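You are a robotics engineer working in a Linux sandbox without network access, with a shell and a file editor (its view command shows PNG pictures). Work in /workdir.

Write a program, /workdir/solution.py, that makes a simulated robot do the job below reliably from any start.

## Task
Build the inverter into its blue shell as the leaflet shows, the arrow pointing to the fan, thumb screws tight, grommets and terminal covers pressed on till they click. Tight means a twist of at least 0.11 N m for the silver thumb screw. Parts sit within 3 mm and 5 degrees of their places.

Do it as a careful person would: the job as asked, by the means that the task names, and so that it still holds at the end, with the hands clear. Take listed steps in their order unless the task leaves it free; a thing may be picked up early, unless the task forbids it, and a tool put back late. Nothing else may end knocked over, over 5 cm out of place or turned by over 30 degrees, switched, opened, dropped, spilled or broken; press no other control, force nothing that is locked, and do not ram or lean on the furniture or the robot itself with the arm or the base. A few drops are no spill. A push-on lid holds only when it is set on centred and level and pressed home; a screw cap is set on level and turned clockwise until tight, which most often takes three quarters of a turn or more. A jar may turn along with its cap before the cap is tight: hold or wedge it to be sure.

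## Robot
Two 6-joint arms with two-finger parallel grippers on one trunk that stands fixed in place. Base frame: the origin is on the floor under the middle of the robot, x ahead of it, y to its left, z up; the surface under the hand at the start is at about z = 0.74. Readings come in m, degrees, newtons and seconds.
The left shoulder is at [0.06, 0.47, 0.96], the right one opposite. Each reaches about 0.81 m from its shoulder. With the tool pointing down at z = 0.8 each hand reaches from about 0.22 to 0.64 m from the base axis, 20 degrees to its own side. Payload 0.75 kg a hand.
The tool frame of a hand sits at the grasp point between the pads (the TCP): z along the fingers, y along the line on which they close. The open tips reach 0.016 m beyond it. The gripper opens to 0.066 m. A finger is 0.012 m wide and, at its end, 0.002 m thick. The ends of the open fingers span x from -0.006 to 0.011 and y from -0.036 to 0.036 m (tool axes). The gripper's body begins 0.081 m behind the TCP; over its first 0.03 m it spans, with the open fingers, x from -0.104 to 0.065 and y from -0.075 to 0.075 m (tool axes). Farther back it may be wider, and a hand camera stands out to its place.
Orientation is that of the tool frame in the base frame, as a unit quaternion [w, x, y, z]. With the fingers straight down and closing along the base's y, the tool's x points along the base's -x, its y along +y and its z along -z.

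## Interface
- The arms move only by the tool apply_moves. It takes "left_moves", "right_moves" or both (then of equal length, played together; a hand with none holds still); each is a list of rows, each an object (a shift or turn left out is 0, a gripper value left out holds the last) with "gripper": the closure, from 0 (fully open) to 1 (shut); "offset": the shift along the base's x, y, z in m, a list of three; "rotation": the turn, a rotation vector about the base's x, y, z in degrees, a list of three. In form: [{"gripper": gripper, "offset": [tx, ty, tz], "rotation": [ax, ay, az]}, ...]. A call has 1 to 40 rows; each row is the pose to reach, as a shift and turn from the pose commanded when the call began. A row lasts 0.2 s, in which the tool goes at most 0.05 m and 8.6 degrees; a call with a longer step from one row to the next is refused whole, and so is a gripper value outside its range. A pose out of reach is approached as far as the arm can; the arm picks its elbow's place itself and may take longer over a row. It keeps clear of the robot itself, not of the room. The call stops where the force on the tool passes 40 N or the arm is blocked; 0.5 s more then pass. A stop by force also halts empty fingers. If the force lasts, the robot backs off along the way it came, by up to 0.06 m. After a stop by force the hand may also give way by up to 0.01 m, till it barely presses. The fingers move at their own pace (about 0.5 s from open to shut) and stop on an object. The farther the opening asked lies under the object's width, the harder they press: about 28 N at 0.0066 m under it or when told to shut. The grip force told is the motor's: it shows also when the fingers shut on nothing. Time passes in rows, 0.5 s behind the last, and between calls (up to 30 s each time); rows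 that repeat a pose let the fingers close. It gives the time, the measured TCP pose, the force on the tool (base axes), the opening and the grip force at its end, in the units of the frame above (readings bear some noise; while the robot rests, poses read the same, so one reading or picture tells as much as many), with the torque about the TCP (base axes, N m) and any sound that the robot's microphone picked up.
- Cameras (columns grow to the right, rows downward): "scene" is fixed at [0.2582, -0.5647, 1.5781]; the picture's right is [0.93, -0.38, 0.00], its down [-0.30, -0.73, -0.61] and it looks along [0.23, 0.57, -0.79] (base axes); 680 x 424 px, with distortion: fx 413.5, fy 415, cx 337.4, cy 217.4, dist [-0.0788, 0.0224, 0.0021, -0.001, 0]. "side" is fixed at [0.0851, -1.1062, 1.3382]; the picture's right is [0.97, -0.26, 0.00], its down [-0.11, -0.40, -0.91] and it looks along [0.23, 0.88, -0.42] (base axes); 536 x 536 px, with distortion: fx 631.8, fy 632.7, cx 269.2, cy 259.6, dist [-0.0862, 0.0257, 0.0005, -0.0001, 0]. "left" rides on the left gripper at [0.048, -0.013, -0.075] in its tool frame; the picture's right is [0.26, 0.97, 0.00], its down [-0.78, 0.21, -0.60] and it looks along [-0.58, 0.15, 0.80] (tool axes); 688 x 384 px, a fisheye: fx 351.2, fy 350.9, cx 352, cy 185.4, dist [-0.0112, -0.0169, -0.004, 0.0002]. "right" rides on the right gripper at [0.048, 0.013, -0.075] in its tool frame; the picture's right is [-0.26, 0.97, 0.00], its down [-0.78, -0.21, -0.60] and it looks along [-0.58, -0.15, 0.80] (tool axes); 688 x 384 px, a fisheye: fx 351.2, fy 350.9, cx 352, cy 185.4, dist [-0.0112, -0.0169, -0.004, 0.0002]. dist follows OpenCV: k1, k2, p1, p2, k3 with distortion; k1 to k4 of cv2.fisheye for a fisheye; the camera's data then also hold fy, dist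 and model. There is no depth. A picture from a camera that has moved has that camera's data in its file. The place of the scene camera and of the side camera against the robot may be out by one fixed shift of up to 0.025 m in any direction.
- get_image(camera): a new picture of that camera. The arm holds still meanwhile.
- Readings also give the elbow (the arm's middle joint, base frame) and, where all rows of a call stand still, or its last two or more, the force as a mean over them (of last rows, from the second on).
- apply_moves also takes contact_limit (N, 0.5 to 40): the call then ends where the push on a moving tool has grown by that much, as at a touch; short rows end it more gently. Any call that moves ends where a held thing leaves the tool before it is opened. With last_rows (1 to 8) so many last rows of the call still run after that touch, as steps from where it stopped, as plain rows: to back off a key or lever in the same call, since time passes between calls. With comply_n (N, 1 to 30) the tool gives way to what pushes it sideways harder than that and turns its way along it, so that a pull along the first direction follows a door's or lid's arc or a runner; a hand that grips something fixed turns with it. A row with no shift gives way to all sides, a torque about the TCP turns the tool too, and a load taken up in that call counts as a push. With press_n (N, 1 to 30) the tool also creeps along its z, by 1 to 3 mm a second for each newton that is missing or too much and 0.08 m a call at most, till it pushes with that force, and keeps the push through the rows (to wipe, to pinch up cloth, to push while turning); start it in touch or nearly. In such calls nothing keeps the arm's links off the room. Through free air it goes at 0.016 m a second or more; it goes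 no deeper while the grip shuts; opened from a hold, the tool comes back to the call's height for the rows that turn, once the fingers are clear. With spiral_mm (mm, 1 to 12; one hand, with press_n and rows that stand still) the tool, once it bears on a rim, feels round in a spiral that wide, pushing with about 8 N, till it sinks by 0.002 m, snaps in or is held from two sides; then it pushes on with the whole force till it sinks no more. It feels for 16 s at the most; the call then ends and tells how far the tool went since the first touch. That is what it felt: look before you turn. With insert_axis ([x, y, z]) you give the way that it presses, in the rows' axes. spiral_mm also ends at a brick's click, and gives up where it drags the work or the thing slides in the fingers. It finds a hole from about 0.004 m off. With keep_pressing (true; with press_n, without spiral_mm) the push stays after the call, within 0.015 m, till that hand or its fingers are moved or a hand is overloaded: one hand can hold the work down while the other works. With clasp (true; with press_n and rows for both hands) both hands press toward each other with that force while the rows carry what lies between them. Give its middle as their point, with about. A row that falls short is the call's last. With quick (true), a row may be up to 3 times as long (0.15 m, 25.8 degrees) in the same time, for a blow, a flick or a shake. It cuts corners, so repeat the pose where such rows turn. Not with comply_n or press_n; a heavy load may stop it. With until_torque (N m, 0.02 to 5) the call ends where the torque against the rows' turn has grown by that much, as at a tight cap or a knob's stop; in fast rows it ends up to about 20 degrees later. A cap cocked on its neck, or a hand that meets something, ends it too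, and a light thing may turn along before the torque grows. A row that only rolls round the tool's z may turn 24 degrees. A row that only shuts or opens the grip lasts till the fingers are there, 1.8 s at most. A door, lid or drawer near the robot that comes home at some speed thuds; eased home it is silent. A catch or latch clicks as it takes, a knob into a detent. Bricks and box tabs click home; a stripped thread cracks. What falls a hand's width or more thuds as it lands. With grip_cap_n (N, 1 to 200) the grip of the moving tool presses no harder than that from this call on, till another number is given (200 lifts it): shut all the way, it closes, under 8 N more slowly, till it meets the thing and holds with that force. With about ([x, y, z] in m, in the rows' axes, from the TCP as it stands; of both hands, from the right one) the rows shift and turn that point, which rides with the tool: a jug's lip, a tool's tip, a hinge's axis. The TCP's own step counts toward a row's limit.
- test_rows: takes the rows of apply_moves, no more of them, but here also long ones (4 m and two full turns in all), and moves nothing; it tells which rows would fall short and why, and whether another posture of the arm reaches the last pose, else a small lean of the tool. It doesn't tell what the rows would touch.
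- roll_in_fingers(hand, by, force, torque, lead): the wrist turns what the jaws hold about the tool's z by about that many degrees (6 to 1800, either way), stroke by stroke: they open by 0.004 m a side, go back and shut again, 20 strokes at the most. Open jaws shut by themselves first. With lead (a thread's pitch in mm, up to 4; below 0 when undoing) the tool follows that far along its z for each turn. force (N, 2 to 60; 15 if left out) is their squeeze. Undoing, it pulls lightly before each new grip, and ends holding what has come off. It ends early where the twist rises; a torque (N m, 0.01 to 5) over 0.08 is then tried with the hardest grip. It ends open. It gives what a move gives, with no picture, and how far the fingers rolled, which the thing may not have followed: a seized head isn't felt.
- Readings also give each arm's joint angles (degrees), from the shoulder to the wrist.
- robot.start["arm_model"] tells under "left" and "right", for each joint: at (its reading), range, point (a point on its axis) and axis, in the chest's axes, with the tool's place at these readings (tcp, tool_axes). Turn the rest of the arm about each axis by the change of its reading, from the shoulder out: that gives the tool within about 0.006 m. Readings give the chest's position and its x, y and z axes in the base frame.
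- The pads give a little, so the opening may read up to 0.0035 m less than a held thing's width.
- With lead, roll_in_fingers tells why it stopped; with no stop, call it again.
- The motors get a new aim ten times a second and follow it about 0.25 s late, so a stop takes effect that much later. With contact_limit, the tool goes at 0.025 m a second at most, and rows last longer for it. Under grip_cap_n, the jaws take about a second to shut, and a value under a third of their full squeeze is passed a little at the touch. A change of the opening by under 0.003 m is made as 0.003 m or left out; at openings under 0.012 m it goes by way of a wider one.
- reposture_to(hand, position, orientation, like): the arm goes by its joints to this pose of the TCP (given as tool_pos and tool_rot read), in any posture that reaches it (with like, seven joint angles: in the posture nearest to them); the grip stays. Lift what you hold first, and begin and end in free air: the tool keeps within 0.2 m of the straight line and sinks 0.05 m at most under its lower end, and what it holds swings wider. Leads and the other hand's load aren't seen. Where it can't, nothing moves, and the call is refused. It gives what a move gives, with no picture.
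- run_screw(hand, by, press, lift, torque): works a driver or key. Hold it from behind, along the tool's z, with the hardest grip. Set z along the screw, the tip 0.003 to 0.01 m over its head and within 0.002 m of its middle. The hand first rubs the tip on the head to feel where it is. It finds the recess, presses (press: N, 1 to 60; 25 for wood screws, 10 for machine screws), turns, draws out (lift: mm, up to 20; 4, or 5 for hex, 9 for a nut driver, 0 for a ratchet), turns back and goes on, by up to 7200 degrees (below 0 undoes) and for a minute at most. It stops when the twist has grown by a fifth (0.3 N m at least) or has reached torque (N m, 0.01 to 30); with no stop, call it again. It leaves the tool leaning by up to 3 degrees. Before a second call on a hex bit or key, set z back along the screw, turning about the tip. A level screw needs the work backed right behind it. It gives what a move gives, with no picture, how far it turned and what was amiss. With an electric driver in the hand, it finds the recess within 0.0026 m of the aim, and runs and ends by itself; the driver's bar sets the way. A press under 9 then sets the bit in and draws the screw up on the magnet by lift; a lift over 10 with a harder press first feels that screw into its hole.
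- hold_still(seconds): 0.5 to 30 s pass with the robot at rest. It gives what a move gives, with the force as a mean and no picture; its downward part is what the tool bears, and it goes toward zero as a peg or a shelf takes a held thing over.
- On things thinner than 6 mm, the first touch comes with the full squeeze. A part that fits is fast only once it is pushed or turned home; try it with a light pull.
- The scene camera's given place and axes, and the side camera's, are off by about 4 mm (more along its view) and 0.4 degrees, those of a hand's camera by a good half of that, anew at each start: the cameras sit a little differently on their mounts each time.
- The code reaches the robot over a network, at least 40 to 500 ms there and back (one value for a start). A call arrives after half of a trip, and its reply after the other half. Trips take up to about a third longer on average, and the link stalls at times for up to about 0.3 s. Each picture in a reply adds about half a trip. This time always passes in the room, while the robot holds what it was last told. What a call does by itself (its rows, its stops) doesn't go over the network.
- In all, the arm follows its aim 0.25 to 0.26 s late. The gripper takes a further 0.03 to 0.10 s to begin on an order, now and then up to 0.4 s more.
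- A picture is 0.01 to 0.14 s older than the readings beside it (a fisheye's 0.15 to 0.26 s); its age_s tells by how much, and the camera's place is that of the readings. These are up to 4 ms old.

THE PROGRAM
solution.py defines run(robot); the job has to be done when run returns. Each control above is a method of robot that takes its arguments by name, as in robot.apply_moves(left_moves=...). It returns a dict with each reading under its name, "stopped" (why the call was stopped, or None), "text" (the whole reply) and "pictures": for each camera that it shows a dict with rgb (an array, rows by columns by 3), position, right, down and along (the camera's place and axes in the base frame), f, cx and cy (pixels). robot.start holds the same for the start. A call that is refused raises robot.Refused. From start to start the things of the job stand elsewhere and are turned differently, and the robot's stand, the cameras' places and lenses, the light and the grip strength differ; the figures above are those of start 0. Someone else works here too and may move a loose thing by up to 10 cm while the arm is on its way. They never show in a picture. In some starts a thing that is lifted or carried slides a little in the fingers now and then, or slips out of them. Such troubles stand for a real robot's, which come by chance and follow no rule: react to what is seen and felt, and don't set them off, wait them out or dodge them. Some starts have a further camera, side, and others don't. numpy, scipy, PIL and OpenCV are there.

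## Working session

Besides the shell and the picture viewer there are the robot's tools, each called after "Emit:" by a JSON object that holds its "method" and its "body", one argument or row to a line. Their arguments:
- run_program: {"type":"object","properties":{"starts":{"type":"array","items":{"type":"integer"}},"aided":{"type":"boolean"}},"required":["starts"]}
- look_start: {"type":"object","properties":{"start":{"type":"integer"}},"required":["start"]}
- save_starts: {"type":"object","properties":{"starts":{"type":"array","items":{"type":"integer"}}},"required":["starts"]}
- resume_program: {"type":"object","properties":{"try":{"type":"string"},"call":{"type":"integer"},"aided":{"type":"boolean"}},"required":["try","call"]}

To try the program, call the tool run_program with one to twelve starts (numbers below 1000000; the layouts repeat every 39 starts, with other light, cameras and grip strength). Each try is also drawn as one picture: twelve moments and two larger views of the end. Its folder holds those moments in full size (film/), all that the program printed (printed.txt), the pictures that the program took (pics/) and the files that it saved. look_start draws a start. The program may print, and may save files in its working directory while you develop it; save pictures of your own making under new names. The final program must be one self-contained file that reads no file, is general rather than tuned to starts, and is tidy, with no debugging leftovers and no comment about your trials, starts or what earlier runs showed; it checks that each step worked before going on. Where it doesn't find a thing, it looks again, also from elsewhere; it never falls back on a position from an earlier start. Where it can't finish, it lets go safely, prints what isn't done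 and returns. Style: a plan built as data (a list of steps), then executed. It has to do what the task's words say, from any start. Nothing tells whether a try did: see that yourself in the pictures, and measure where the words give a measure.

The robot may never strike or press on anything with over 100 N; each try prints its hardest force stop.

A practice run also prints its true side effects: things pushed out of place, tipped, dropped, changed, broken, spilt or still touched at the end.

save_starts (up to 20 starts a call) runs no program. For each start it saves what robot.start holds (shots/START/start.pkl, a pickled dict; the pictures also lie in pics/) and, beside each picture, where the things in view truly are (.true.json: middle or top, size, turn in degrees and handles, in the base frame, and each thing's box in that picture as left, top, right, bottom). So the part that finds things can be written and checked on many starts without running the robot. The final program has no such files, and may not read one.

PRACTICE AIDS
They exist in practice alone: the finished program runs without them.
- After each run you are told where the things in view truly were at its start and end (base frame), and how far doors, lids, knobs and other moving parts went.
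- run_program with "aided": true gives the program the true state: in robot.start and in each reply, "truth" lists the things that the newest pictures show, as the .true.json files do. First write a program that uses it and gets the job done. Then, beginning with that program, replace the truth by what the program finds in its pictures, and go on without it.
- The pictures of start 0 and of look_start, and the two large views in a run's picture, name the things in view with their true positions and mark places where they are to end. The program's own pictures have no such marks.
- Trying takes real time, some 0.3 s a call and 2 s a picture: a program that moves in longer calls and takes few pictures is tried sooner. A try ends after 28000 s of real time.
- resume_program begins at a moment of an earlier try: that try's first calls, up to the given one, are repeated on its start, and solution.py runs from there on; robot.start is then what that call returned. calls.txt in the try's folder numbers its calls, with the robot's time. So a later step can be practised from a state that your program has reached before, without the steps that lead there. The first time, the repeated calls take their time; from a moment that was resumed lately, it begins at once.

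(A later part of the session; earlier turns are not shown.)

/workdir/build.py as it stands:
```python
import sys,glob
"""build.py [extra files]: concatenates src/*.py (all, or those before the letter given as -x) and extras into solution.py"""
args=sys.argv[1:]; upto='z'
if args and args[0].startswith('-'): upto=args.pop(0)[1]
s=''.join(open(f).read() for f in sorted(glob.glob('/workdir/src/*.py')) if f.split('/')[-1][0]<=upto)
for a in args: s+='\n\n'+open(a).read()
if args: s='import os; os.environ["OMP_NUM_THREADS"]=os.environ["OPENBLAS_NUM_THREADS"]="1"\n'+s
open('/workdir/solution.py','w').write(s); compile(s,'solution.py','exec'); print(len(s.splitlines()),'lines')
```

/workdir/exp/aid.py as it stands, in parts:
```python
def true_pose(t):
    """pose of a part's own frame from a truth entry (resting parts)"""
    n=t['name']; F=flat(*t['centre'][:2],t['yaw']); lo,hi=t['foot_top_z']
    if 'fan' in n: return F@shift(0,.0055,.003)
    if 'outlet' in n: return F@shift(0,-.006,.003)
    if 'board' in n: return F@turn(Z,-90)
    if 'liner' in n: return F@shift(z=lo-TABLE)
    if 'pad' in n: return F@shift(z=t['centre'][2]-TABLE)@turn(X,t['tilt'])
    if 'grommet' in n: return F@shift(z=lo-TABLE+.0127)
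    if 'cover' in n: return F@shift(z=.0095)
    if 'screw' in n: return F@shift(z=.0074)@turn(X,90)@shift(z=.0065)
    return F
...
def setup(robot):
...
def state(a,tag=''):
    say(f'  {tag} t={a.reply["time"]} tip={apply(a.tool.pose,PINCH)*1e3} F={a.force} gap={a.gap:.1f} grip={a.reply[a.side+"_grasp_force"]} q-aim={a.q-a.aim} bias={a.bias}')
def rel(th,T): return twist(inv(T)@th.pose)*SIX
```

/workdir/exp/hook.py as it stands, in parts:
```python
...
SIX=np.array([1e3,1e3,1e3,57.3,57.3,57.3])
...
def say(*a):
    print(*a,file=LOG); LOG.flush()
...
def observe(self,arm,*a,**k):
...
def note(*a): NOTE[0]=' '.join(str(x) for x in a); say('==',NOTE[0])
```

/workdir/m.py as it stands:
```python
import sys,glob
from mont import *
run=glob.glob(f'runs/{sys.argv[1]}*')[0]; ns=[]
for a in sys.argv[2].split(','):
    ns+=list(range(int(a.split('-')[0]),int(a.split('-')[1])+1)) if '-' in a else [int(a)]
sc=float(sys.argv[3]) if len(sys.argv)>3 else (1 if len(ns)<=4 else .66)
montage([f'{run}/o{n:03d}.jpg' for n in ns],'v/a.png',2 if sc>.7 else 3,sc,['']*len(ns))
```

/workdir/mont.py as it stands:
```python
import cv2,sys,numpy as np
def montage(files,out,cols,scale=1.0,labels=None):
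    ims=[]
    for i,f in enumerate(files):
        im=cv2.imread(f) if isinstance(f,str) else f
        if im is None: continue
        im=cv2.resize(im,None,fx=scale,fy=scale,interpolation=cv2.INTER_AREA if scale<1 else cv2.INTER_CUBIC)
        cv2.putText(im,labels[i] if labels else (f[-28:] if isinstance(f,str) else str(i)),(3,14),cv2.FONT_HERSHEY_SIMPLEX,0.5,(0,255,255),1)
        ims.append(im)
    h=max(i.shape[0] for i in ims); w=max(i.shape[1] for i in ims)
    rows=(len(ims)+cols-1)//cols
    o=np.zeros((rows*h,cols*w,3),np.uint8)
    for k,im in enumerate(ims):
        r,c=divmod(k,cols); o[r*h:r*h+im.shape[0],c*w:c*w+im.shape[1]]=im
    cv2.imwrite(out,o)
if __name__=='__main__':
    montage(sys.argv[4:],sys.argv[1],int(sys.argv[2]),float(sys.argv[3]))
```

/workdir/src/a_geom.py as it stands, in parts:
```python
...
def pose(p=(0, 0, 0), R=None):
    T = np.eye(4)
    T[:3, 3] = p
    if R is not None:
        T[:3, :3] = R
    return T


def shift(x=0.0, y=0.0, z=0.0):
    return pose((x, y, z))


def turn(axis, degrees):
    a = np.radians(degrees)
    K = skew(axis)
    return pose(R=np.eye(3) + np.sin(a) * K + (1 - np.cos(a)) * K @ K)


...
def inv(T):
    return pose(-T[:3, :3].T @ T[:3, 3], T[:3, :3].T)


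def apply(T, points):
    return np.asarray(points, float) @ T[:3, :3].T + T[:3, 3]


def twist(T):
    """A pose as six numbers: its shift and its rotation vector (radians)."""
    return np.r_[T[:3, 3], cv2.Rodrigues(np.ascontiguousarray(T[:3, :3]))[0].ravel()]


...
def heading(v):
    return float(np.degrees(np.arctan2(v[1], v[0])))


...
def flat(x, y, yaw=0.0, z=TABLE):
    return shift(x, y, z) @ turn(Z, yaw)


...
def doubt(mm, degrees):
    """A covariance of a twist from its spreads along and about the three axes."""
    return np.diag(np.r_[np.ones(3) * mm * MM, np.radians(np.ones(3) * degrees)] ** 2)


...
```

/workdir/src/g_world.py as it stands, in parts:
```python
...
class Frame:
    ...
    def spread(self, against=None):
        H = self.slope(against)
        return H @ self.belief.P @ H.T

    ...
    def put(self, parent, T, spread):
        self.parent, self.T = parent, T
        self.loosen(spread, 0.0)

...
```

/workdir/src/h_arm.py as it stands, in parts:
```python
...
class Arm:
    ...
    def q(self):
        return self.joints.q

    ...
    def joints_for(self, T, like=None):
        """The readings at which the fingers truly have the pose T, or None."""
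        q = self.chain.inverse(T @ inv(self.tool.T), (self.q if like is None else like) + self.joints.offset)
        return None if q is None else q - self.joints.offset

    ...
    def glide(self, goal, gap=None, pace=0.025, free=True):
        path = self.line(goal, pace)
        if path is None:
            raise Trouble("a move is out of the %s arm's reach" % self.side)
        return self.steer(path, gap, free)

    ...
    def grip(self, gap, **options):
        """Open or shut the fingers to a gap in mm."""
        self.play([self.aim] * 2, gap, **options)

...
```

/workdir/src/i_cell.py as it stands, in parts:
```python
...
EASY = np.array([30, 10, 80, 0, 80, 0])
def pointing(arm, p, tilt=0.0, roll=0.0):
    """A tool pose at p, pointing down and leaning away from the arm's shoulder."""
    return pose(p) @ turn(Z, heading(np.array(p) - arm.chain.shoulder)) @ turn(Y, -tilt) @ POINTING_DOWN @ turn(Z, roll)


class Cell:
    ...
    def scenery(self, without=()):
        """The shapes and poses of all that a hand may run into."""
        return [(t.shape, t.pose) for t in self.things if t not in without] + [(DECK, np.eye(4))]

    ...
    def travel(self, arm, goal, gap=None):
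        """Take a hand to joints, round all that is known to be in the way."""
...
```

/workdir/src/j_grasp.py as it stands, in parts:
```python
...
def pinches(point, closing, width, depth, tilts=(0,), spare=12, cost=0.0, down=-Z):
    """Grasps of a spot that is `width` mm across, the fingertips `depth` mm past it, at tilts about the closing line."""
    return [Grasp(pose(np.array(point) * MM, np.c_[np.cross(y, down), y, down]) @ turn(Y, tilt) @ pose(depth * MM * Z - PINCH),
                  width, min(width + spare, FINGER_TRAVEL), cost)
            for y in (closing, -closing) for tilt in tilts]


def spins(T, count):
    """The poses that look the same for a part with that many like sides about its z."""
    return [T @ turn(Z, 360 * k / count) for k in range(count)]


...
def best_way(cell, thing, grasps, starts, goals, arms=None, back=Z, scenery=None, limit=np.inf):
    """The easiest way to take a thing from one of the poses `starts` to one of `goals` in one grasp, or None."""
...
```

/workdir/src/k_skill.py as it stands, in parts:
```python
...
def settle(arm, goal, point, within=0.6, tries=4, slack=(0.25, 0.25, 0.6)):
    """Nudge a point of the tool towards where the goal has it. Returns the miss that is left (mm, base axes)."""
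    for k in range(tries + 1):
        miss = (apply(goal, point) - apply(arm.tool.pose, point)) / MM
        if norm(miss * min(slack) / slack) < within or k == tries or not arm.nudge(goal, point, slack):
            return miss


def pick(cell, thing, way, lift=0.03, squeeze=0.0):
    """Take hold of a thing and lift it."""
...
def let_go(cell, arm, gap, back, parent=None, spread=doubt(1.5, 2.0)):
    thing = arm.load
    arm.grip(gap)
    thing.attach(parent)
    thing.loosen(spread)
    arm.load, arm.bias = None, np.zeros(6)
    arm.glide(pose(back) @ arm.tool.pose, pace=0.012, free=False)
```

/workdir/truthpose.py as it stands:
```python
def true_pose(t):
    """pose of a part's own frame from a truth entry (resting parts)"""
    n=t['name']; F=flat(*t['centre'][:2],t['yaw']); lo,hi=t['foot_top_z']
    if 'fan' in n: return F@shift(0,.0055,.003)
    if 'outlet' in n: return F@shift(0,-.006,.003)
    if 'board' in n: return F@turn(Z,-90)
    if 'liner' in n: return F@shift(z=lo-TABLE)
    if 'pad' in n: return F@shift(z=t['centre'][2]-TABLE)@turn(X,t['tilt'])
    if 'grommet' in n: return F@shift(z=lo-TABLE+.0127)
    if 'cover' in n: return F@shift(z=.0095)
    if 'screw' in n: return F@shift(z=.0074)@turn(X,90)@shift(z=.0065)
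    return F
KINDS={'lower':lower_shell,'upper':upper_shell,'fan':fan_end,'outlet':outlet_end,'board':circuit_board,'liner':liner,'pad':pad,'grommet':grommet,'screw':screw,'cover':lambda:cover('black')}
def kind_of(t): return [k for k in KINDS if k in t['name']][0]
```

View /workdir/v/a.png

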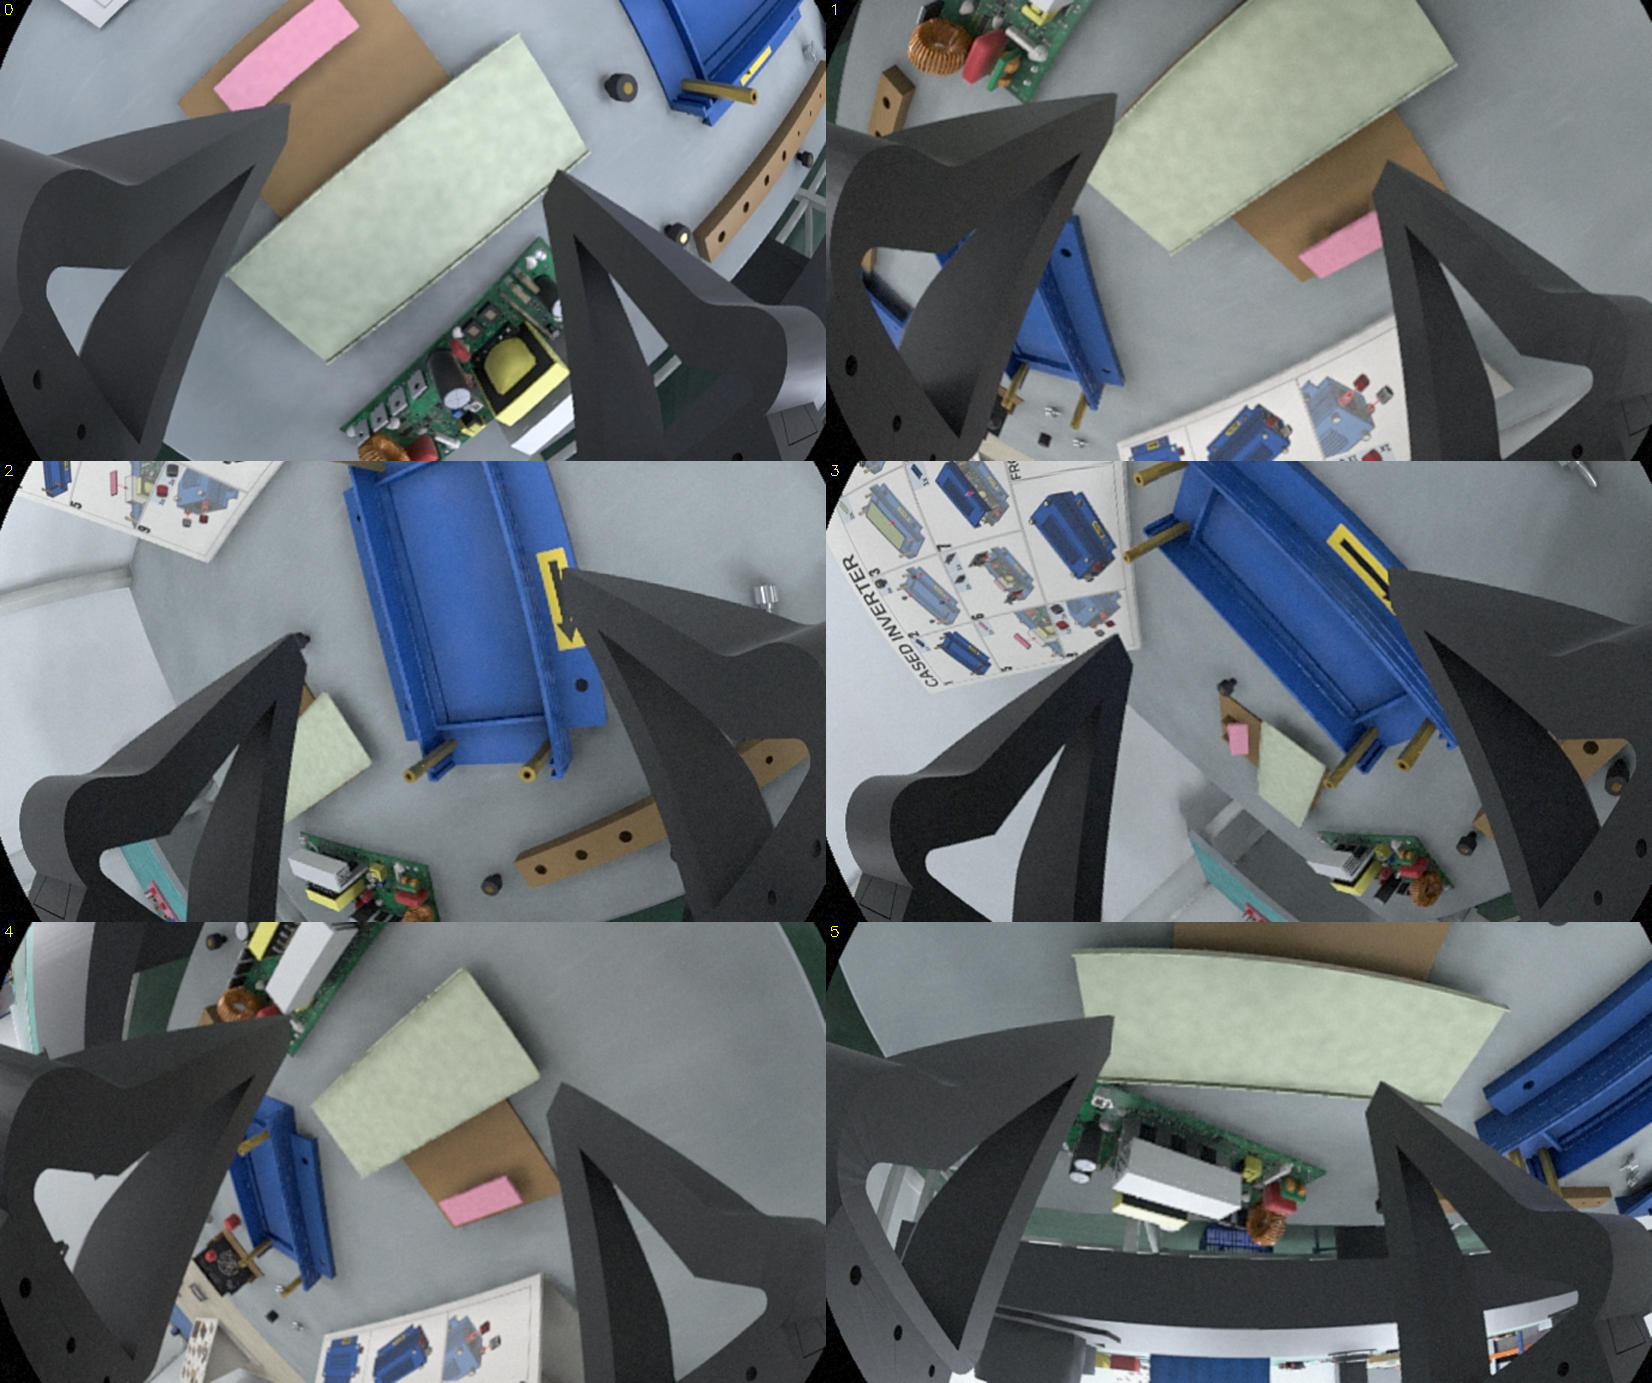

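```bash
cd /workdir; sed -i "s/if 'screw' in n: return F@shift(z=.0074)@turn(X,90)@shift(z=.0065)/if 'screw' in n: return F@shift(-.0065,0,.0074)@turn(Y,-90)/" truthpose.py exp/aid.py
cat > exp/common.py <<'E'
def bring(cell,th,way,spin,seat,host,point,hover,entry,axis=Z,lean=np.eye(4)):
    a=way.arm
    def goal(h,l=lean): return host.pose@pose(h*axis)@seat@l@inv(th.T@spin)
    def where(): return twist(inv(host.pose@seat@pose(point))@th.pose@spin@pose(point))*SIX
    tip=lambda: apply(th.T@spin,point)
    cell.travel(a,a.joints_for(goal(hover),way.place.q)); cell.observe(a); say('  hover',where())
    a.glide(goal(entry+.003)); say('  glided',where()); cell.observe(a); say('  seen',where()); say('  settled',settle(a,goal(entry),tip(),.5),where()); cell.observe(a); say('  seen',where(),'sd',np.sqrt(np.diag(th.spread(host)))*SIX)
    return goal,where,tip
def take_for(cell,th,G,starts,seats,host,lift=.03,**k):
    way=best_way(cell,th,G,starts,[host.pose@s for s in seats],**k)
    if not way: say('NO WAY',th.name); return None,None,None
    seat=inv(host.pose)@way.place.pose
    note(th.name,way.arm.side,round(way.cost,2),way.pick.q.round(),way.place.q.round())
    spin=pick(cell,th,way,lift); state(way.arm,'picked'); say('  inhand',twist(way.grasp.T@th.T@spin)*SIX)
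    return way,spin,seat
E
cat > exp/e2.py <<'E'
def run(robot):
    cell,P=setup(robot); shell=P['lower'][0]; L,R=cell.arms
    # liner
    th=P['liner'][0]
    G=[g for x in (0,-30,30) for g in pinches((x,33.6,4),Y,0.8,2.3,(0,15,-15,30,-30),spare=11,cost=abs(x)/60)]
    seats=spins(shift(z=.002),2)
    way,spin,seat=take_for(cell,th,G,spins(th.pose,2),[shift(z=.03)@s for s in seats],shell); a=way.arm; seat=shift(z=-.03)@seat
    lean=shift(y=-.034)@turn(X,6)@shift(y=.034)
    goal,where,tip=bring(cell,th,way,spin,seat,shell,np.zeros(3),.07,.012,lean=lean)
    a.glide(goal(.002),pace=.002,free=False); state(a,f'{where()}'); cell.observe(a)
    a.grip(5); cell.observe(a); let_go(cell,a,5,.06*Z,shell,doubt(2,2)); th.put(shell,seat@inv(spin),doubt([1.5,2,1],[2,1,1.5])); cell.observe(a); say('  result',twist(inv(seat)@th.T@spin)*SIX)
    # board
    th=P['board'][0]
    G=pinches((-22.5,-3.2,47.4),X,43.7,17,(0,15,-15,30,-30),spare=12)
    way,spin,seat=take_for(cell,th,G,[th.pose],[shift(z=.0034)],shell); a=way.arm
    goal,where,tip=bring(cell,th,way,spin,seat,shell,np.zeros(3),.07,.03)
    for h in (.009,.004,.001,-.002):
        a.glide(goal(h),pace=.003,free=False); state(a,f'h={h} {where()}'); cell.observe(a)
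    let_go(cell,a,way.grasp.opening,.05*Z,shell,doubt(.7,.5)); cell.observe(a); say('  result',twist(inv(seat)@th.T@spin)*SIX)
    # pad
    th=P['pad'][0]; cell.travel(L,L.joints_for(pointing(L,th.pose[:3,3]+[-.02,0,.06],10,0),EASY)); cell.observe(L)
    say('pad',th.pose[:3,2])
    if th.pose[2,2]>.97: G=pinches((0,0,1.5),Y,20,2.5,(0,15,-15,30,-30),spare=12)
    else: G=[g for x in (0,) for g in pinches((0,0,0),X,60,2.5,(0,15,-15,30,-30,45,-45),spare=12)]
    way,spin,seat=take_for(cell,th,G,[th.pose@r@s for r in (np.eye(4),turn(X,180)) for s in spins(np.eye(4),2)],[shift(z=.003)@s for s in spins(shift(-.022,.0298,.0524),2)],shell)
    if way:
        a=way.arm; seat=shift(z=-.003)@seat
        goal,where,tip=bring(cell,th,way,spin,seat,shell,np.zeros(3),.03,.005)
        a.glide(goal(0),pace=.002,free=False); state(a,f'{where()}'); cell.observe(a)
        let_go(cell,a,way.grasp.opening,.04*Z,shell); cell.observe(a); say('  result',twist(inv(seat)@th.T@spin)*SIX)
    # shell
    G=pinches((-22,-44.5,29.6),Y,3,17,(0,15,-15,30,-30),spare=12)
    goalT=shift(.07,-.04)@shell.pose@turn(Z,35)
    sc=cell.scenery([shell]+[t for t in cell.things if t.parent is shell])
    way=best_way(cell,shell,G,[shell.pose],[goalT],scenery=sc); a=way.arm
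    note('shell',a.side,round(way.cost,2),way.pick.q.round(),way.place.q.round())
    spin=pick(cell,shell,way,.035); state(a,'picked'); say('  inhand',twist(way.grasp.T@shell.T@spin)*SIX, 'level',rel(shell,flat(*shell.pose[:2,3],heading(shell.pose[:3,0]))))
    a.glide(shift(z=.035)@goalT@inv(shell.T),free=False); cell.observe(a); state(a,f'{rel(shell,goalT)}')
    a.glide(shift(z=-.002)@goalT@inv(shell.T),pace=.004,free=False); cell.observe(a); state(a,f'{rel(shell,goalT)}')
    let_go(cell,a,way.grasp.opening,.06*Z); cell.observe(a); say('  result',rel(shell,goalT))
E
python build.py exp/hook.py exp/aid.py exp/common.py exp/e2.py
```

```text
1309 lines
```

Emit:
{"method": "run_program", "body": {
  "starts": [19,21,28],
  "aided": true
}}

```text
start 19: the program ran to its end; ended at 174 s after 86 calls; force stops 0; side effects: none; picture: runs/012_start19/film.png
truly, at the start (base frame, m): blue lower shell middle [0.4, 0.122, 0.769], turned 87.0 degrees; pale green insulating liner middle [0.425, 0.395, 0.758], turned -90.0 degrees; tested circuit board middle [0.26, 0.408, 0.764], turned 3.0 degrees; pink thermal pad middle [0.495, 0.398, 0.751], turned -86.0 degrees; blue finned upper shell middle [0.24, -0.248, 0.761], turned 88.0 degrees; black fan end middle [0.47, -0.099, 0.771], turned 180.0 degrees; black outlet end middle [0.47, -0.17, 0.77], turned 0.0 degrees; black rubber grommet middle [0.215, -0.082, 0.749], turned -18.0 degrees; silver thumb screw middle [0.594, 0.294, 0.747], turned 104.0 degrees; black rubber grommet middle [0.55, 0.188, 0.749], turned -64.0 degrees; silver thumb screw middle [0.255, -0.098, 0.747], turned -140.0 degrees; black rubber grommet middle [0.538, 0.098, 0.749], turned 66.0 degrees; silver thumb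 screw middle [0.331, -0.061, 0.747], turned 9.0 degrees; black rubber grommet middle [0.359, 0.29, 0.749], turned -107.0 degrees; silver thumb screw middle [0.291, 0.025, 0.747], turned -123.0 degrees; black terminal cover middle [0.417, -0.284, 0.749], turned -12.0 degrees
truly, at the end (base frame, m): blue lower shell middle [0.477, 0.081, 0.78], turned 120.0 degrees; pale green insulating liner middle [0.478, 0.08, 0.755], turned -60.0 degrees; tested circuit board middle [0.476, 0.082, 0.781], turned -150.0 degrees; pink thermal pad middle [0.495, 0.398, 0.751], turned -86.0 degrees; blue finned upper shell middle [0.24, -0.248, 0.761], turned 88.0 degrees; black fan end middle [0.47, -0.099, 0.771], turned 180.0 degrees; black outlet end middle [0.47, -0.17, 0.77], turned 0.0 degrees; black rubber grommet middle [0.215, -0.082, 0.749], turned -18.0 degrees; silver thumb screw middle [0.594, 0.294, 0.747], turned 104.0 degrees; black rubber grommet middle [0.55, 0.188, 0.749], turned -64.0 degrees; silver thumb screw middle [0.255, -0.098, 0.747], turned -140.0 degrees; black rubber grommet middle [0.538, 0.081, 0.748], turned -141.0 degrees; silver thumb screw middle [0.331, -0.061, 0.747], turned 9.0 degrees; black rubber grommet middle [0.359, 0.29, 0.749], turned -107.0 degrees; silver thumb screw middle [0.291, 0.025, 0.747], turned -123.0 degrees; black terminal cover middle [0.417, -0.284, 0.749], turned -12.0 degrees

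start 21: the program ran to its end; ended at 228 s after 114 calls; force stops 2, the hardest at 40 N; side effects: none; picture: runs/012_start21/film.png
truly, at the start (base frame, m): blue lower shell middle [0.44, 0.165, 0.769], turned -78.0 degrees; pale green insulating liner middle [0.425, 0.395, 0.758], turned -90.0 degrees; tested circuit board middle [0.323, 0.475, 0.764], turned -3.0 degrees; pink thermal pad middle [0.509, 0.398, 0.758], turned -93.0 degrees; blue finned upper shell middle [0.303, -0.192, 0.761], turned -86.0 degrees; black fan end middle [0.47, -0.099, 0.771], turned 180.0 degrees; black outlet end middle [0.47, -0.17, 0.77], turned 0.0 degrees; black rubber grommet middle [0.215, 0.339, 0.749], turned -62.0 degrees; silver thumb screw middle [0.226, 0.386, 0.747], turned -79.0 degrees; black rubber grommet middle [0.273, 0.34, 0.749], turned -134.0 degrees; silver thumb screw middle [0.583, 0.186, 0.747], turned 176.0 degrees; black rubber grommet middle [0.308, 0.166, 0.749], turned 38.0 degrees; silver thumb screw middle [0.593, 0.075, 0.747], turned 55.0 degrees; black rubber grommet middle [0.219, -0.043, 0.749], turned 17.0 degrees; silver thumb screw middle [0.288, 0.066, 0.747], turned 141.0 degrees; black terminal cover middle [0.554, -0.186, 0.749], turned -118.0 degrees
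truly, at the end (base frame, m): blue lower shell middle [0.438, 0.164, 0.769], turned -78.0 degrees; pale green insulating liner middle [0.423, 0.396, 0.758], turned -90.0 degrees; tested circuit board middle [0.441, 0.153, 0.774], turned 12.0 degrees; pink thermal pad middle [0.465, 0.189, 0.798], turned -78.0 degrees; blue finned upper shell middle [0.303, -0.192, 0.761], turned -86.0 degrees; black fan end middle [0.47, -0.099, 0.771], turned 180.0 degrees; black outlet end middle [0.47, -0.17, 0.77], turned 0.0 degrees; black rubber grommet middle [0.215, 0.339, 0.749], turned -62.0 degrees; silver thumb screw middle [0.226, 0.386, 0.747], turned -79.0 degrees; black rubber grommet middle [0.273, 0.34, 0.749], turned -134.0 degrees; silver thumb screw middle [0.583, 0.186, 0.747], turned 176.0 degrees; black rubber grommet middle [0.308, 0.166, 0.749], turned 38.0 degrees; silver thumb screw middle [0.593, 0.075, 0.747], turned 55.0 degrees; black rubber grommet middle [0.219, -0.043, 0.749], turned 17.0 degrees; silver thumb screw middle [0.288, 0.066, 0.747], turned 141.0 degrees; black terminal cover middle [0.554, -0.186, 0.749], turned -118.0 degrees

start 28: the program ran to its end; ended at 177 s after 105 calls; force stops 0; side effects: none; picture: runs/012_start28/film.png
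truly, at the start (base frame, m): blue lower shell middle [0.415, 0.039, 0.769], turned -97.0 degrees; pale green insulating liner middle [0.425, 0.345, 0.758], turned -90.0 degrees; tested circuit board middle [0.295, 0.365, 0.764], turned -156.0 degrees; pink thermal pad middle [0.514, 0.348, 0.758], turned -86.0 degrees; blue finned upper shell middle [0.325, -0.274, 0.761], turned 85.0 degrees; black fan end middle [0.47, -0.148, 0.771], turned -180.0 degrees; black outlet end middle [0.47, -0.22, 0.77], turned 0.0 degrees; black rubber grommet middle [0.504, 0.202, 0.749], turned 79.0 degrees; silver thumb screw middle [0.547, 0.16, 0.747], turned -50.0 degrees; black rubber grommet middle [0.562, 0.025, 0.749], turned -112.0 degrees; silver thumb screw middle [0.222, -0.009, 0.747], turned 92.0 degrees; black rubber grommet middle [0.507, 0.25, 0.749], turned -149.0 degrees; silver thumb screw middle [0.578, 0.11, 0.747], turned -163.0 degrees; black rubber grommet middle [0.377, -0.112, 0.749], turned 12.0 degrees; silver thumb screw middle [0.282, -0.123, 0.747], turned 102.0 degrees; black terminal cover middle [0.557, -0.265, 0.749], turned -114.0 degrees
truly, at the end (base frame, m): blue lower shell middle [0.481, 0.006, 0.769], turned -61.0 degrees; pale green insulating liner middle [0.481, 0.006, 0.745], turned 119.0 degrees; tested circuit board middle [0.482, 0.005, 0.771], turned 29.0 degrees; pink thermal pad middle [0.497, 0.039, 0.797], turned -61.0 degrees; blue finned upper shell middle [0.325, -0.274, 0.761], turned 85.0 degrees; black fan end middle [0.47, -0.148, 0.771], turned -180.0 degrees; black outlet end middle [0.47, -0.22, 0.77], turned 0.0 degrees; black rubber grommet middle [0.504, 0.202, 0.749], turned 79.0 degrees; silver thumb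 screw middle [0.547, 0.16, 0.747], turned -50.0 degrees; black rubber grommet middle [0.562, 0.025, 0.749], turned -112.0 degrees; silver thumb screw middle [0.222, -0.009, 0.747], turned 92.0 degrees; black rubber grommet middle [0.507, 0.25, 0.749], turned -149.0 degrees; silver thumb screw middle [0.578, 0.11, 0.747], turned -163.0 degrees; black rubber grommet middle [0.377, -0.112, 0.749], turned 12.0 degrees; silver thumb screw middle [0.282, -0.123, 0.747], turned 102.0 degrees; black terminal cover middle [0.557, -0.265, 0.749], turned -114.0 degrees
```

```bash
cd /workdir; cat runs/012_start28/log.txt | cut -c1-230; echo; cat runs/012_start21/log.txt | cut -c1-230 | head -60
```

```text
== calib
 o1 l liner:0.84/16.6 stand:0.87/16.0 | board:0.25(87)
 o2 l lower:0.66/4.3 strip:0.96/5.4 fan:0.67/4.1 | leaflet:0.00(42)
 o3 l lower:0.62/0.7 board:0.62/8.5 liner:0.93/2.2 stand:0.85/1.4 rack:0.73/3.7 fan:0.71/1.5 | leaflet:0.00(67)
 o4 r upper:0.94/33.9 | 
 o5 r lower:0.63/4.6 strip:0.99/2.3 upper:0.70/7.0 rack:0.75/8.6 fan:0.70/8.1 grommet:0.92/5.9 | leaflet:0.05(105)
 o6 r lower:0.69/2.5 strip:0.99/2.9 screw:0.51/3.7 grommet:0.96/7.6 | leaflet:0.00(38)
== liner left 0.23 [ 18.  32. 103.  -4.  46. 104.] [ 54.  50.  64.  -4.  67. -47.]
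 o7 l board:0.52/7.3 liner:0.64/2.3 pad:0.99/6.9 | stand:0.00(19)
 o8 l board:0.41/0.4 liner:0.92/0.1 pad:0.86/0.3 | 
 o9 l liner:0.99/0.3 board:0.44/0.4 stand:0.50/0.3 pad:0.67/0.3 | 
  picked t=48.6 tip=[459.3  339.29 789.74] F=[ 0.4  1.1 -5.3] gap=0.0 grip=32.3 q-aim=[-0.16  2.36  0.65  0.04 -0.02 -0.43] bias=[ 0.1   0.09 -0.13 -0.18 -0.05  0.09]
  inhand [-0.86 -0.13 -0.15  0.35  0.52  0.14]
 o10 l liner:0.70/0.1 lower:0.97/1.5 strip:0.98/1.7 grommet:0.98/1.6 | leaflet:0.00(22) screw:0.29(150)
  hover [-1.28  0.11 74.24  5.88  0.44  0.16]
  glided [ 2.72  1.8  16.3   6.19 -0.36 -0.14]
 o11 l lower:0.98/0.7 strip:0.93/0.7 grommet:0.94/0.9 | liner:0.10(93) leaflet:0.00(14) screw:0.25(146)
  seen [ 3.04  2.37 16.17  6.19 -0.19 -0.12]
  settled [-0.26  0.15 -0.68] [-0.11 -0.46 16.23  5.88  0.1   0.25]
 o12 l lower:0.99/0.2 strip:0.96/0.2 grommet:0.95/0.3 | liner:0.17(93) leaflet:0.00(14) screw:0.29(147)
  seen [-0.07 -0.58 16.38  5.86  0.09  0.24] sd [1.24 0.25 0.56 0.76 0.43 0.34]
  [-1.57  0.95  5.48  6.21  0.34 -0.26] t=68.3 tip=[382.24  39.14 752.89] F=[-8.5  9.7  2.1] gap=0.0 grip=32.2 q-aim=[-0.02  0.45  0.25  0.05  0.12 -0.13] bias=[ 0.05  0.04 -0.26 -0.07 -0.1  -0.04]
 o13 l liner:0.41/0.0 lower:0.99/0.3 strip:0.98/0.3 screw:0.48/1.0 grommet:0.94/0.4 | leaflet:0.00(16)
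 o14 l strip:0.99/0.3 screw:0.48/0.3 grommet:0.94/0.2 grommet:0.81/0.3 | liner:0.00(177) lower:0.11(146)
 o15 l lower:0.96/2.2 upper:0.84/0.7 grommet:0.63/1.3 | leaflet:0.00(18) strip:0.09(97) liner:0.37(211) screw:0.25(138) grommet:0.35(112)
  result [0. 0. 0. 0. 0. 0.]
== board left 0.01 [  29.   12.  136.   -5.   34. -131.] [50. 51. 61. -3. 70. 39.]
 o16 l lower:0.56/3.2 | board:0.32(490) stand:0.00(14)
 o17 l  | lower:0.39(166) board:0.34(466)
 o18 l board:0.45/1.8 lower:0.51/0.2 | 
  picked t=87.8 tip=[306.63 342.93 800.06] F=[-0.4 -0.4 -9.7] gap=43.4 grip=32.9 q-aim=[ 0.02  1.8   0.88 -0.03 -0.41 -0.08] bias=[-0.01 -0.11 -0.12 -0.37 -0.12  0.06]
  inhand [ 0.23 -1.06  0.34  0.26 -0.47  0.4 ]
 o19 l board:0.52/0.2 lower:0.43/1.8 stand:0.49/4.0 rack:0.70/0.9 fan:0.45/0.8 grommet:0.85/6.6 | leaflet:0.00(30) grommet:0.00(29)
  hover [-2.41 -2.33 65.59 -0.52  0.41 -0.6 ]
  glided [ 1.01 -3.16 27.25 -0.39  0.17  0.13]
 o20 l board:0.46/0.0 lower:0.56/1.5 stand:0.89/0.8 grommet:0.68/1.7 | leaflet:0.00(29) rack:0.38(21) screw:0.12(121)
  seen [ 0.52 -2.46 26.04 -0.4   0.23  0.25]
  settled [ 1.52 -1.78  2.  ] [-1.57 -1.73 28.   -0.21  0.47  0.46]
 o21 l board:0.50/0.0 lower:0.60/0.4 stand:0.82/0.7 rack:0.50/0.8 grommet:0.69/0.8 | leaflet:0.00(29) screw:0.31(124)
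  seen [-1.95 -1.64 27.87 -0.21  0.52  0.6 ] sd [0.27 0.19 0.29 0.15 0.14 0.11]
  h=0.009 [-0.46 -1.13  6.45 -0.46 -0.04  0.1 ] t=106.9 tip=[416.59  58.36 780.3 ] F=[ 3.5 -2.8  1.9] gap=43.4 grip=33.2 q-aim=[ 0.01  0.66 -0.2  -0.31  0.46  0.12] bias=[ 0.01 -0.04 -0.   -0.37  0.12 -0.01]
 o22 l board:0.47/0.0 lower:0.51/0.7 stand:0.97/1.3 grommet:0.77/0.8 | leaflet:0.00(27) screw:0.20(117)
  h=0.004 [-1.28 -0.67  2.28 -0.27  0.06 -0.05] t=108.6 tip=[417.12  59.08 776.19] F=[ 2.5 -1.5  3.9] gap=43.4 grip=33.6 q-aim=[-0.28  0.48 -0.04  0.06  0.41 -0.5 ] bias=[ 0.01 -0.04 -0.   -0.37  0.12 -0.01]
 o23 l lower:0.49/0.3 stand:0.97/0.7 grommet:0.86/0.2 | board:0.39(369) leaflet:0.00(27) screw:0.29(112)
  h=0.001 [-0.99  0.35  1.88  0.12  0.12  0.1 ] t=110.4 tip=[417.84  58.65 775.81] F=[-5.5  9.3  3.4] gap=43.4 grip=33.1 q-aim=[-0.21  0.2   0.71 -0.25  0.43 -0.14] bias=[ 0.01 -0.04 -0.   -0.37  0.12 -0.01]
 o24 l board:0.41/0.0 lower:0.47/0.2 stand:0.97/0.2 grommet:0.77/0.2 | leaflet:0.00(27) screw:0.22(116)
  h=-0.002 [-0.73  0.77  1.78  0.14  0.02 -0.14] t=112.3 tip=[418.32  58.39 775.67] F=[-10.1  14.7   8.3] gap=43.4 grip=33.2 q-aim=[-0.25 -0.01  0.76 -0.77  0.73 -0.03] bias=[ 0.01 -0.04 -0.   -0.37  0.12 -0.01]
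 o25 l board:0.43/0.0 lower:0.49/0.1 stand:0.93/0.1 grommet:0.78/0.1 | leaflet:0.00(27) screw:0.17(116)
 o26 l lower:0.40/0.3 stand:0.62/0.3 rack:0.60/0.4 grommet:0.77/0.3 grommet:0.61/0.2 | leaflet:0.08(37) board:0.17(471) liner:0.00(120) fan:0.36(87) screw:0.23(128) grommet:0.08(26)
  result [ 3.56  0.45 -0.72  0.06 -0.84  0.04]
 o27 l lower:0.67/4.1 stand:0.77/1.0 pad:0.90/0.5 grommet:0.96/6.9 | leaflet:0.11(44) screw:0.00(15) grommet:0.17(88)
pad [0.03 0.   1.  ]
== pad left 0.19 [ 16.  40.  86.  -3.  57. 105.] [ 48.  54.  51.  -4.  77. 126.]
 o28 l stand:0.97/1.3 pad:0.98/1.1 | 
 o29 l stand:0.98/0.3 pad:0.85/0.3 | 
 o30 l pad:0.85/0.2 stand:0.95/0.3 | 
  picked t=133.2 tip=[516.93 342.82 786.48] F=[-2.6  0.4 -5.5] gap=18.9 grip=32.6 q-aim=[-0.01  2.55  0.93  0.05 -0.17 -0.28] bias=[-0.14 -0.19  0.03  0.32  0.03 -0.36]
  inhand [-0.57 -0.08 -0.32  0.15 -0.75  0.41]
 o31 l pad:0.88/0.2 lower:0.71/1.4 strip:0.91/2.0 stand:0.58/0.8 grommet:1.00/1.5 | leaflet:0.00(15) board:0.13(231) liner:0.00(73) screw:0.00(26) screw:0.26(81)
  hover [ 0.19 -0.61 29.37 -0.11  0.41  0.19]
  glided [-0.05  0.2   3.89 -0.23 -0.15 -0.16]
 o32 l pad:0.79/0.1 lower:0.76/0.1 strip:0.98/0.3 stand:0.59/0.0 grommet:0.93/0.5 | leaflet:0.00(13) board:0.10(230) liner:0.00(21)
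  seen [-0.01  0.21  3.78 -0.25 -0.07 -0.2 ]
  settled [-0.21  0.02  1.22] [-0.01  0.21  3.78 -0.25 -0.07 -0.2 ]
 o33 l pad:0.78/0.0 lower:0.77/0.1 strip:0.97/0.0 stand:0.60/0.0 grommet:0.96/0.1 | leaflet:0.00(13) board:0.11(230) liner:0.00(20)
  seen [ 0.05  0.23  3.78 -0.15 -0.05 -0.22] sd [0.19 0.18 0.24 0.7  0.29 0.12]
  [ 0.15  0.56  3.52 -0.12 -0.2  -0.27] t=141.7 tip=[449.19  52.84 795.49] F=[-0.6  0.4 12.1] gap=18.9 grip=32.9 q-aim=[ 0.02  0.13 -0.54  0.31  0.83 -0.6 ] bias=[ 0.23 -0.17  0.07 -0.21 -0.01  0.12]
 o34 l pad:0.81/0.0 lower:0.77/0.1 strip:0.96/0.1 stand:0.58/0.1 grommet:0.98/0.1 | leaflet:0.00(13) board:0.13(231) liner:0.00(18)
 o35 l lower:0.72/0.4 strip:0.96/0.5 stand:0.80/0.9 pad:0.86/2.4 | leaflet:0.00(17) board:0.12(426) liner:0.00(100) screw:0.14(102) screw:0.30(140) grommet:0.00(18) grommet:0.18(66)
  result [ 0.01 -0.26  0.91 -0.28  0.59  0.03]
== shell left 0.18 [ 49.  42.  85.  13.  47. -64.] [ 51.  56.  56.   1.  55. -18.]
 o36 l lower:0.66/2.0 strip:0.59/2.5 rack:0.43/1.6 grommet:0.86/2.5 | leaflet:0.00(18) board:0.28(395) liner:0.00(45) pad:0.00(75) grommet:0.05(102)
 o37 l lower:0.69/0.3 strip:0.59/0.3 upper:0.47/0.9 rack:0.51/0.4 grommet:0.63/0.5 | board:0.06(252) liner:0.00(44) pad:0.00(44) grommet:0.13(82)
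 o38 l lower:0.94/0.5 strip:0.99/0.9 upper:0.56/0.9 | leaflet:0.38(13) board:0.04(198) liner:0.00(38) pad:0.00(42) screw:0.17(95) grommet:0.00(54)
  picked t=165.1 tip=[369.37  63.68 777.68] F=[ -0.3  -1.  -14.3] gap=2.7 grip=33.1 q-aim=[-0.15  4.31  1.08  0.31  0.24 -0.49] bias=[ 0.   -0.28  0.6  -0.04 -0.25 -0.02]
  inhand [ 0.52 -0.61 -4.28 -1.47 -1.26  0.12] level [ 0.    0.   17.76 -4.11  0.2   0.01]
 o39 l lower:0.93/0.0 upper:0.64/1.1 screw:0.44/7.8 screw:0.45/2.8 | board:0.22(190) liner:0.00(38) pad:0.29(41) grommet:0.00(32)
  [-5.43 -2.95 23.11 -0.35  1.53  0.24] t=168.8 tip=[434.01  -6.4  781.19] F=[-6.8  8.8 -4.9] gap=2.7 grip=32.9 q-aim=[-0.15  1.45  0.85  0.54  0.55 -0.03] bias=[ 0.   -0.28  0.6  -0.04 -0.25 -0.02]
 o40 l lower:0.85/0.1 upper:0.43/0.7 | board:0.23(190) liner:0.00(38) pad:0.33(42) screw:0.00(13) grommet:0.00(25)
  [-6.67 -1.03 -0.85 -0.36  1.69  0.14] t=172.2 tip=[435.09  -4.34 757.37] F=[-10.5  13.7  19.6] gap=2.7 grip=32.9 q-aim=[ 0.14 -0.05  0.14 -0.09  2.29  0.56] bias=[ 0.   -0.28  0.6  -0.04 -0.25 -0.02]
 o41 l lower:0.71/7.6 upper:0.87/0.8 fan:0.76/0.6 pad:0.97/9.4 screw:0.47/0.3 grommet:0.60/1.3 grommet:0.92/0.5 | leaflet:0.00(30) board:0.29(412) liner:0.00(41) rack:0.00(17) screw:0.22(129)
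  result [-5.59  0.3   0.09  0.15 -0.03  1.01]

== calib
 o1 l leaflet:0.60/15.5 | lower:0.32(532) board:0.16(477) liner:0.01(451) stand:0.17(142)
 o2 l leaflet:0.57/13.7 | lower:0.10(600) strip:0.18(191)
 o3 l lower:0.53/20.5 board:0.64/25.7 liner:0.88/24.5 | leaflet:0.14(96)
 o4 r upper:0.58/9.5 | 
 o5 r lower:0.58/12.9 strip:0.81/13.9 upper:0.61/12.6 rack:0.83/16.4 fan:0.81/14.9 grommet:0.96/15.6 | leaflet:0.30(94)
 o6 r lower:0.67/1.1 strip:0.98/4.5 grommet:0.99/7.2 | leaflet:0.00(71) screw:0.39(145)
== liner left 0.23 [ 14.  21. 123.  -0.  35. -73.] [ 43.  36.  89.   0.  53. -32.]
 o7 l stand:0.67/4.9 pad:0.86/6.4 screw:0.63/5.2 grommet:0.68/8.2 grommet:0.94/6.8 | leaflet:0.00(18) lower:0.33(67) board:0.26(140) liner:0.02(308)
 o8 l lower:0.78/2.3 pad:0.90/1.5 screw:0.49/0.8 grommet:0.71/1.1 grommet:0.84/1.2 | leaflet:0.11(18) board:0.10(152) liner:0.00(271) stand:0.40(81)
 o9 l pad:0.88/0.8 screw:0.51/0.4 grommet:0.69/0.5 grommet:0.86/0.5 | liner:0.00(87) leaflet:0.38(26) strip:0.11(27) board:0.05(146) stand:0.17(48)
  picked t=60.5 tip=[391.77 392.23 790.41] F=[-0.2 -0.2 -5.4] gap=0.0 grip=25.0 q-aim=[ 0.01  2.11  0.43 -0.13  0.01 -0.07] bias=[-0.08  0.01  0.07  0.02  0.   -0.47]
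  inhand [ 0.3   0.   -1.69  0.   -0.34 -0.  ]
 o10 l lower:0.69/3.5 screw:0.74/11.9 | liner:0.00(87) leaflet:0.00(15) strip:0.05(192) screw:0.27(132)
  hover [-0.01 -1.23 73.89  5.87  0.57  0.53]
  glided [-1.13  0.67 18.35  6.2   0.21  0.27]
 o11 l lower:0.78/2.3 screw:0.73/3.1 | liner:0.00(87) strip:0.07(211) upper:0.10(63) screw:0.29(120)
  seen [-2.09  2.11 19.67  5.66 -0.5   0.24]
  settled [ 0.52 -1.12  0.6 ] [ 1.21  0.08 14.96  4.64 -1.37  0.15]
 o12 l lower:0.81/0.6 screw:0.70/1.1 | liner:0.00(87) strip:0.09(202) upper:0.11(57) screw:0.26(118)
  seen [ 0.7  -0.09 15.16  4.47 -1.65  0.23] sd [1.62 0.46 1.51 1.51 3.01 1.52]
  [ 1.76  1.61  2.92  6.1  -0.36  0.09] t=81.2 tip=[403.54 156.75 751.71] F=[-4.7  2.7  3.6] gap=0.0 grip=23.9 q-aim=[ 0.24  0.44  0.22 -0.38  0.2   0.23] bias=[-0.08 -0.03  0.13  0.12  0.04 -0.35]
 o13 l lower:0.89/0.3 screw:0.67/0.9 | liner:0.00(87) strip:0.13(187) upper:0.16(55) screw:0.27(113) grommet:0.00(25)
 o14 l screw:0.66/0.1 | liner:0.00(115) lower:0.00(125) strip:0.15(185) screw:0.27(113) grommet:0.00(20)
 o15 l screw:0.65/0.9 | lower:0.04(166) strip:0.06(201) liner:0.00(188) fan:0.21(28) screw:0.30(130)
  result [0. 0. 0. 0. 0. 0.]
== board left 0.11 [ -6.   9. 140.   3.  29.  -9.] [37. 36. 91.  2. 52. 51.]
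 o16 l pad:0.73/4.3 | board:0.40(468) stand:0.25(102)
 o17 l board:0.41/4.7 pad:0.58/1.7 | stand:0.12(103)
 o18 l board:0.52/0.4 | stand:0.00(58)
  picked t=108.9 tip=[315.33 498.33 800.15] F=[  0.5  -0.6 -10. ] gap=43.6 grip=33.2 q-aim=[ 0.1   2.1   0.37 -0.21 -0.02  0.11] bias=[ 0.13 -0.07  0.01 -0.36 -0.39  0.48]
  inhand [ 0.51  1.1  -0.51 -0.23 -0.72  0.03]
 o19 l board:0.51/0.1 | leaflet:0.00(38) lower:0.26(136) stand:0.00(93) screw:0.00(30)
  hover [-3.61 -2.72 66.85 -0.67  0.25 -0.36]
  glided [-0.74 -1.16 30.16 -0.1   0.26  0.1 ]
 o20 l board:0.56/0.1 | leaflet:0.00(31) lower:0.31(188) stand:0.00(90) screw:0.19(127)
  seen [-0.78 -1.25 30.22 -0.17  0.31  0.14]
  settled [ 1.43 -0.28  1.19] [-0.58 -1.34 28.81 -0.16  0.31  0.03]
 o21 l board:0.56/0.0 | leaflet:0.00(31) lower:0.34(191) stand:0.00(90) screw:0.28(127)
  seen [-0.6  -1.38 28.85 -0.19  0.33  0.05] sd [1.12 1.14 1.11 0.43 0.43 0.42]
  h=0.009 [ 2.48 -0.65 16.38 -0.18 -0.28 -0.71] t=129.4 tip=[428.   182.62 790.66] F=[-2.3  0.3 14.1] gap=43.6 grip=32.8 q-aim=[ 0.26 -0.18 -0.7   0.32  1.28 -0.77] bias=[ 0.07  0.1   0.12 -0.26 -0.09 -0.13]
 o22 l  | board:0.07(338) leaflet:0.00(29) lower:0.32(197) stand:0.00(56) screw:0.20(125)
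  h=0.004 [ 3.58  0.67 16.09  0.31 -0.89  0.19] t=132.8 tip=[428.86 181.95 790.09] F=[-6.7  2.9 18.9] gap=43.6 grip=32.5 q-aim=[ 0.32 -0.97 -0.24  0.45  0.83 -0.41] bias=[ 0.07  0.1   0.12 -0.26 -0.09 -0.13]
 o23 l  | board:0.07(338) leaflet:0.00(29) lower:0.35(195) stand:0.00(56) screw:0.13(125)
  h=0.001 [ 3.88  1.06 15.89  0.33 -0.93  0.3 ] t=136.4 tip=[429.25 181.74 789.88] F=[-6.9  2.6 23.5] gap=43.6 grip=32.7 q-aim=[ 0.3  -1.24 -0.38  0.46  1.19 -0.32] bias=[ 0.07  0.1   0.12 -0.26 -0.09 -0.13]
 o24 l  | board:0.07(338) leaflet:0.00(29) lower:0.33(195) stand:0.00(56) screw:0.20(125)
  h=-0.002 [ 4.99  2.09 16.01  0.53 -1.29  0.43] t=140.2 tip=[430.29 181.01 789.83] F=[-7.6  5.3 27.6] gap=43.6 grip=33.6 q-aim=[ 0.26 -1.61 -0.36  0.55  1.14 -0.04] bias=[ 0.07  0.1   0.12 -0.26 -0.09 -0.13]
 o25 l  | board:0.05(338) leaflet:0.00(29) lower:0.34(195) stand:0.00(55) screw:0.23(125)
   !! 142.3 stops so far: 1, the hardest at 40 N | stopped in row 1 (left hand): the force on the tool passed its limit at 40 N (the readings are from after the stop); the commanded pose is now the measured one
   !! 145.3 stops so far: 1, the hardest at 40 N
 o26 l  | leaflet:0.00(39) lower:0.28(290) board:0.09(463) stand:0.00(91) screw:0.17(134)
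  result [ 1.75  0.67  3.71  0.12 -0.44  0.16]
   !! 147.3 stops so far: 1, the hardest at 40 N
   !! 150.5 stops so far: 1, the hardest at 40 N
 o27 l lower:0.49/3.2 pad:0.71/2.0 | leaflet:0.00(43) stand:0.35(62)
pad [ 0.04 -0.    1.  ]
== pad left 0.28 [  9.  37.  93.   2.  52. -82.] [ 34.  37.  82.   2.  59. -42.]
   !! 155.5 stops so far: 1, the hardest at 40 N
 o28 l pad:1.00/1.6 screw:0.42/6.6 grommet:0.64/1.4 | leaflet:0.00(18) lower:0.03(184) board:0.00(58) stand:0.33(61)
   !! 158.9 stops so far: 1, the hardest at 40 N
```

```bash
cd /workdir; python m.py 012_start28 7,8,9,10,12,13,14,15,16,18,21,25,26,33,35,38,40,41 .62
```

```text
(no output)
```

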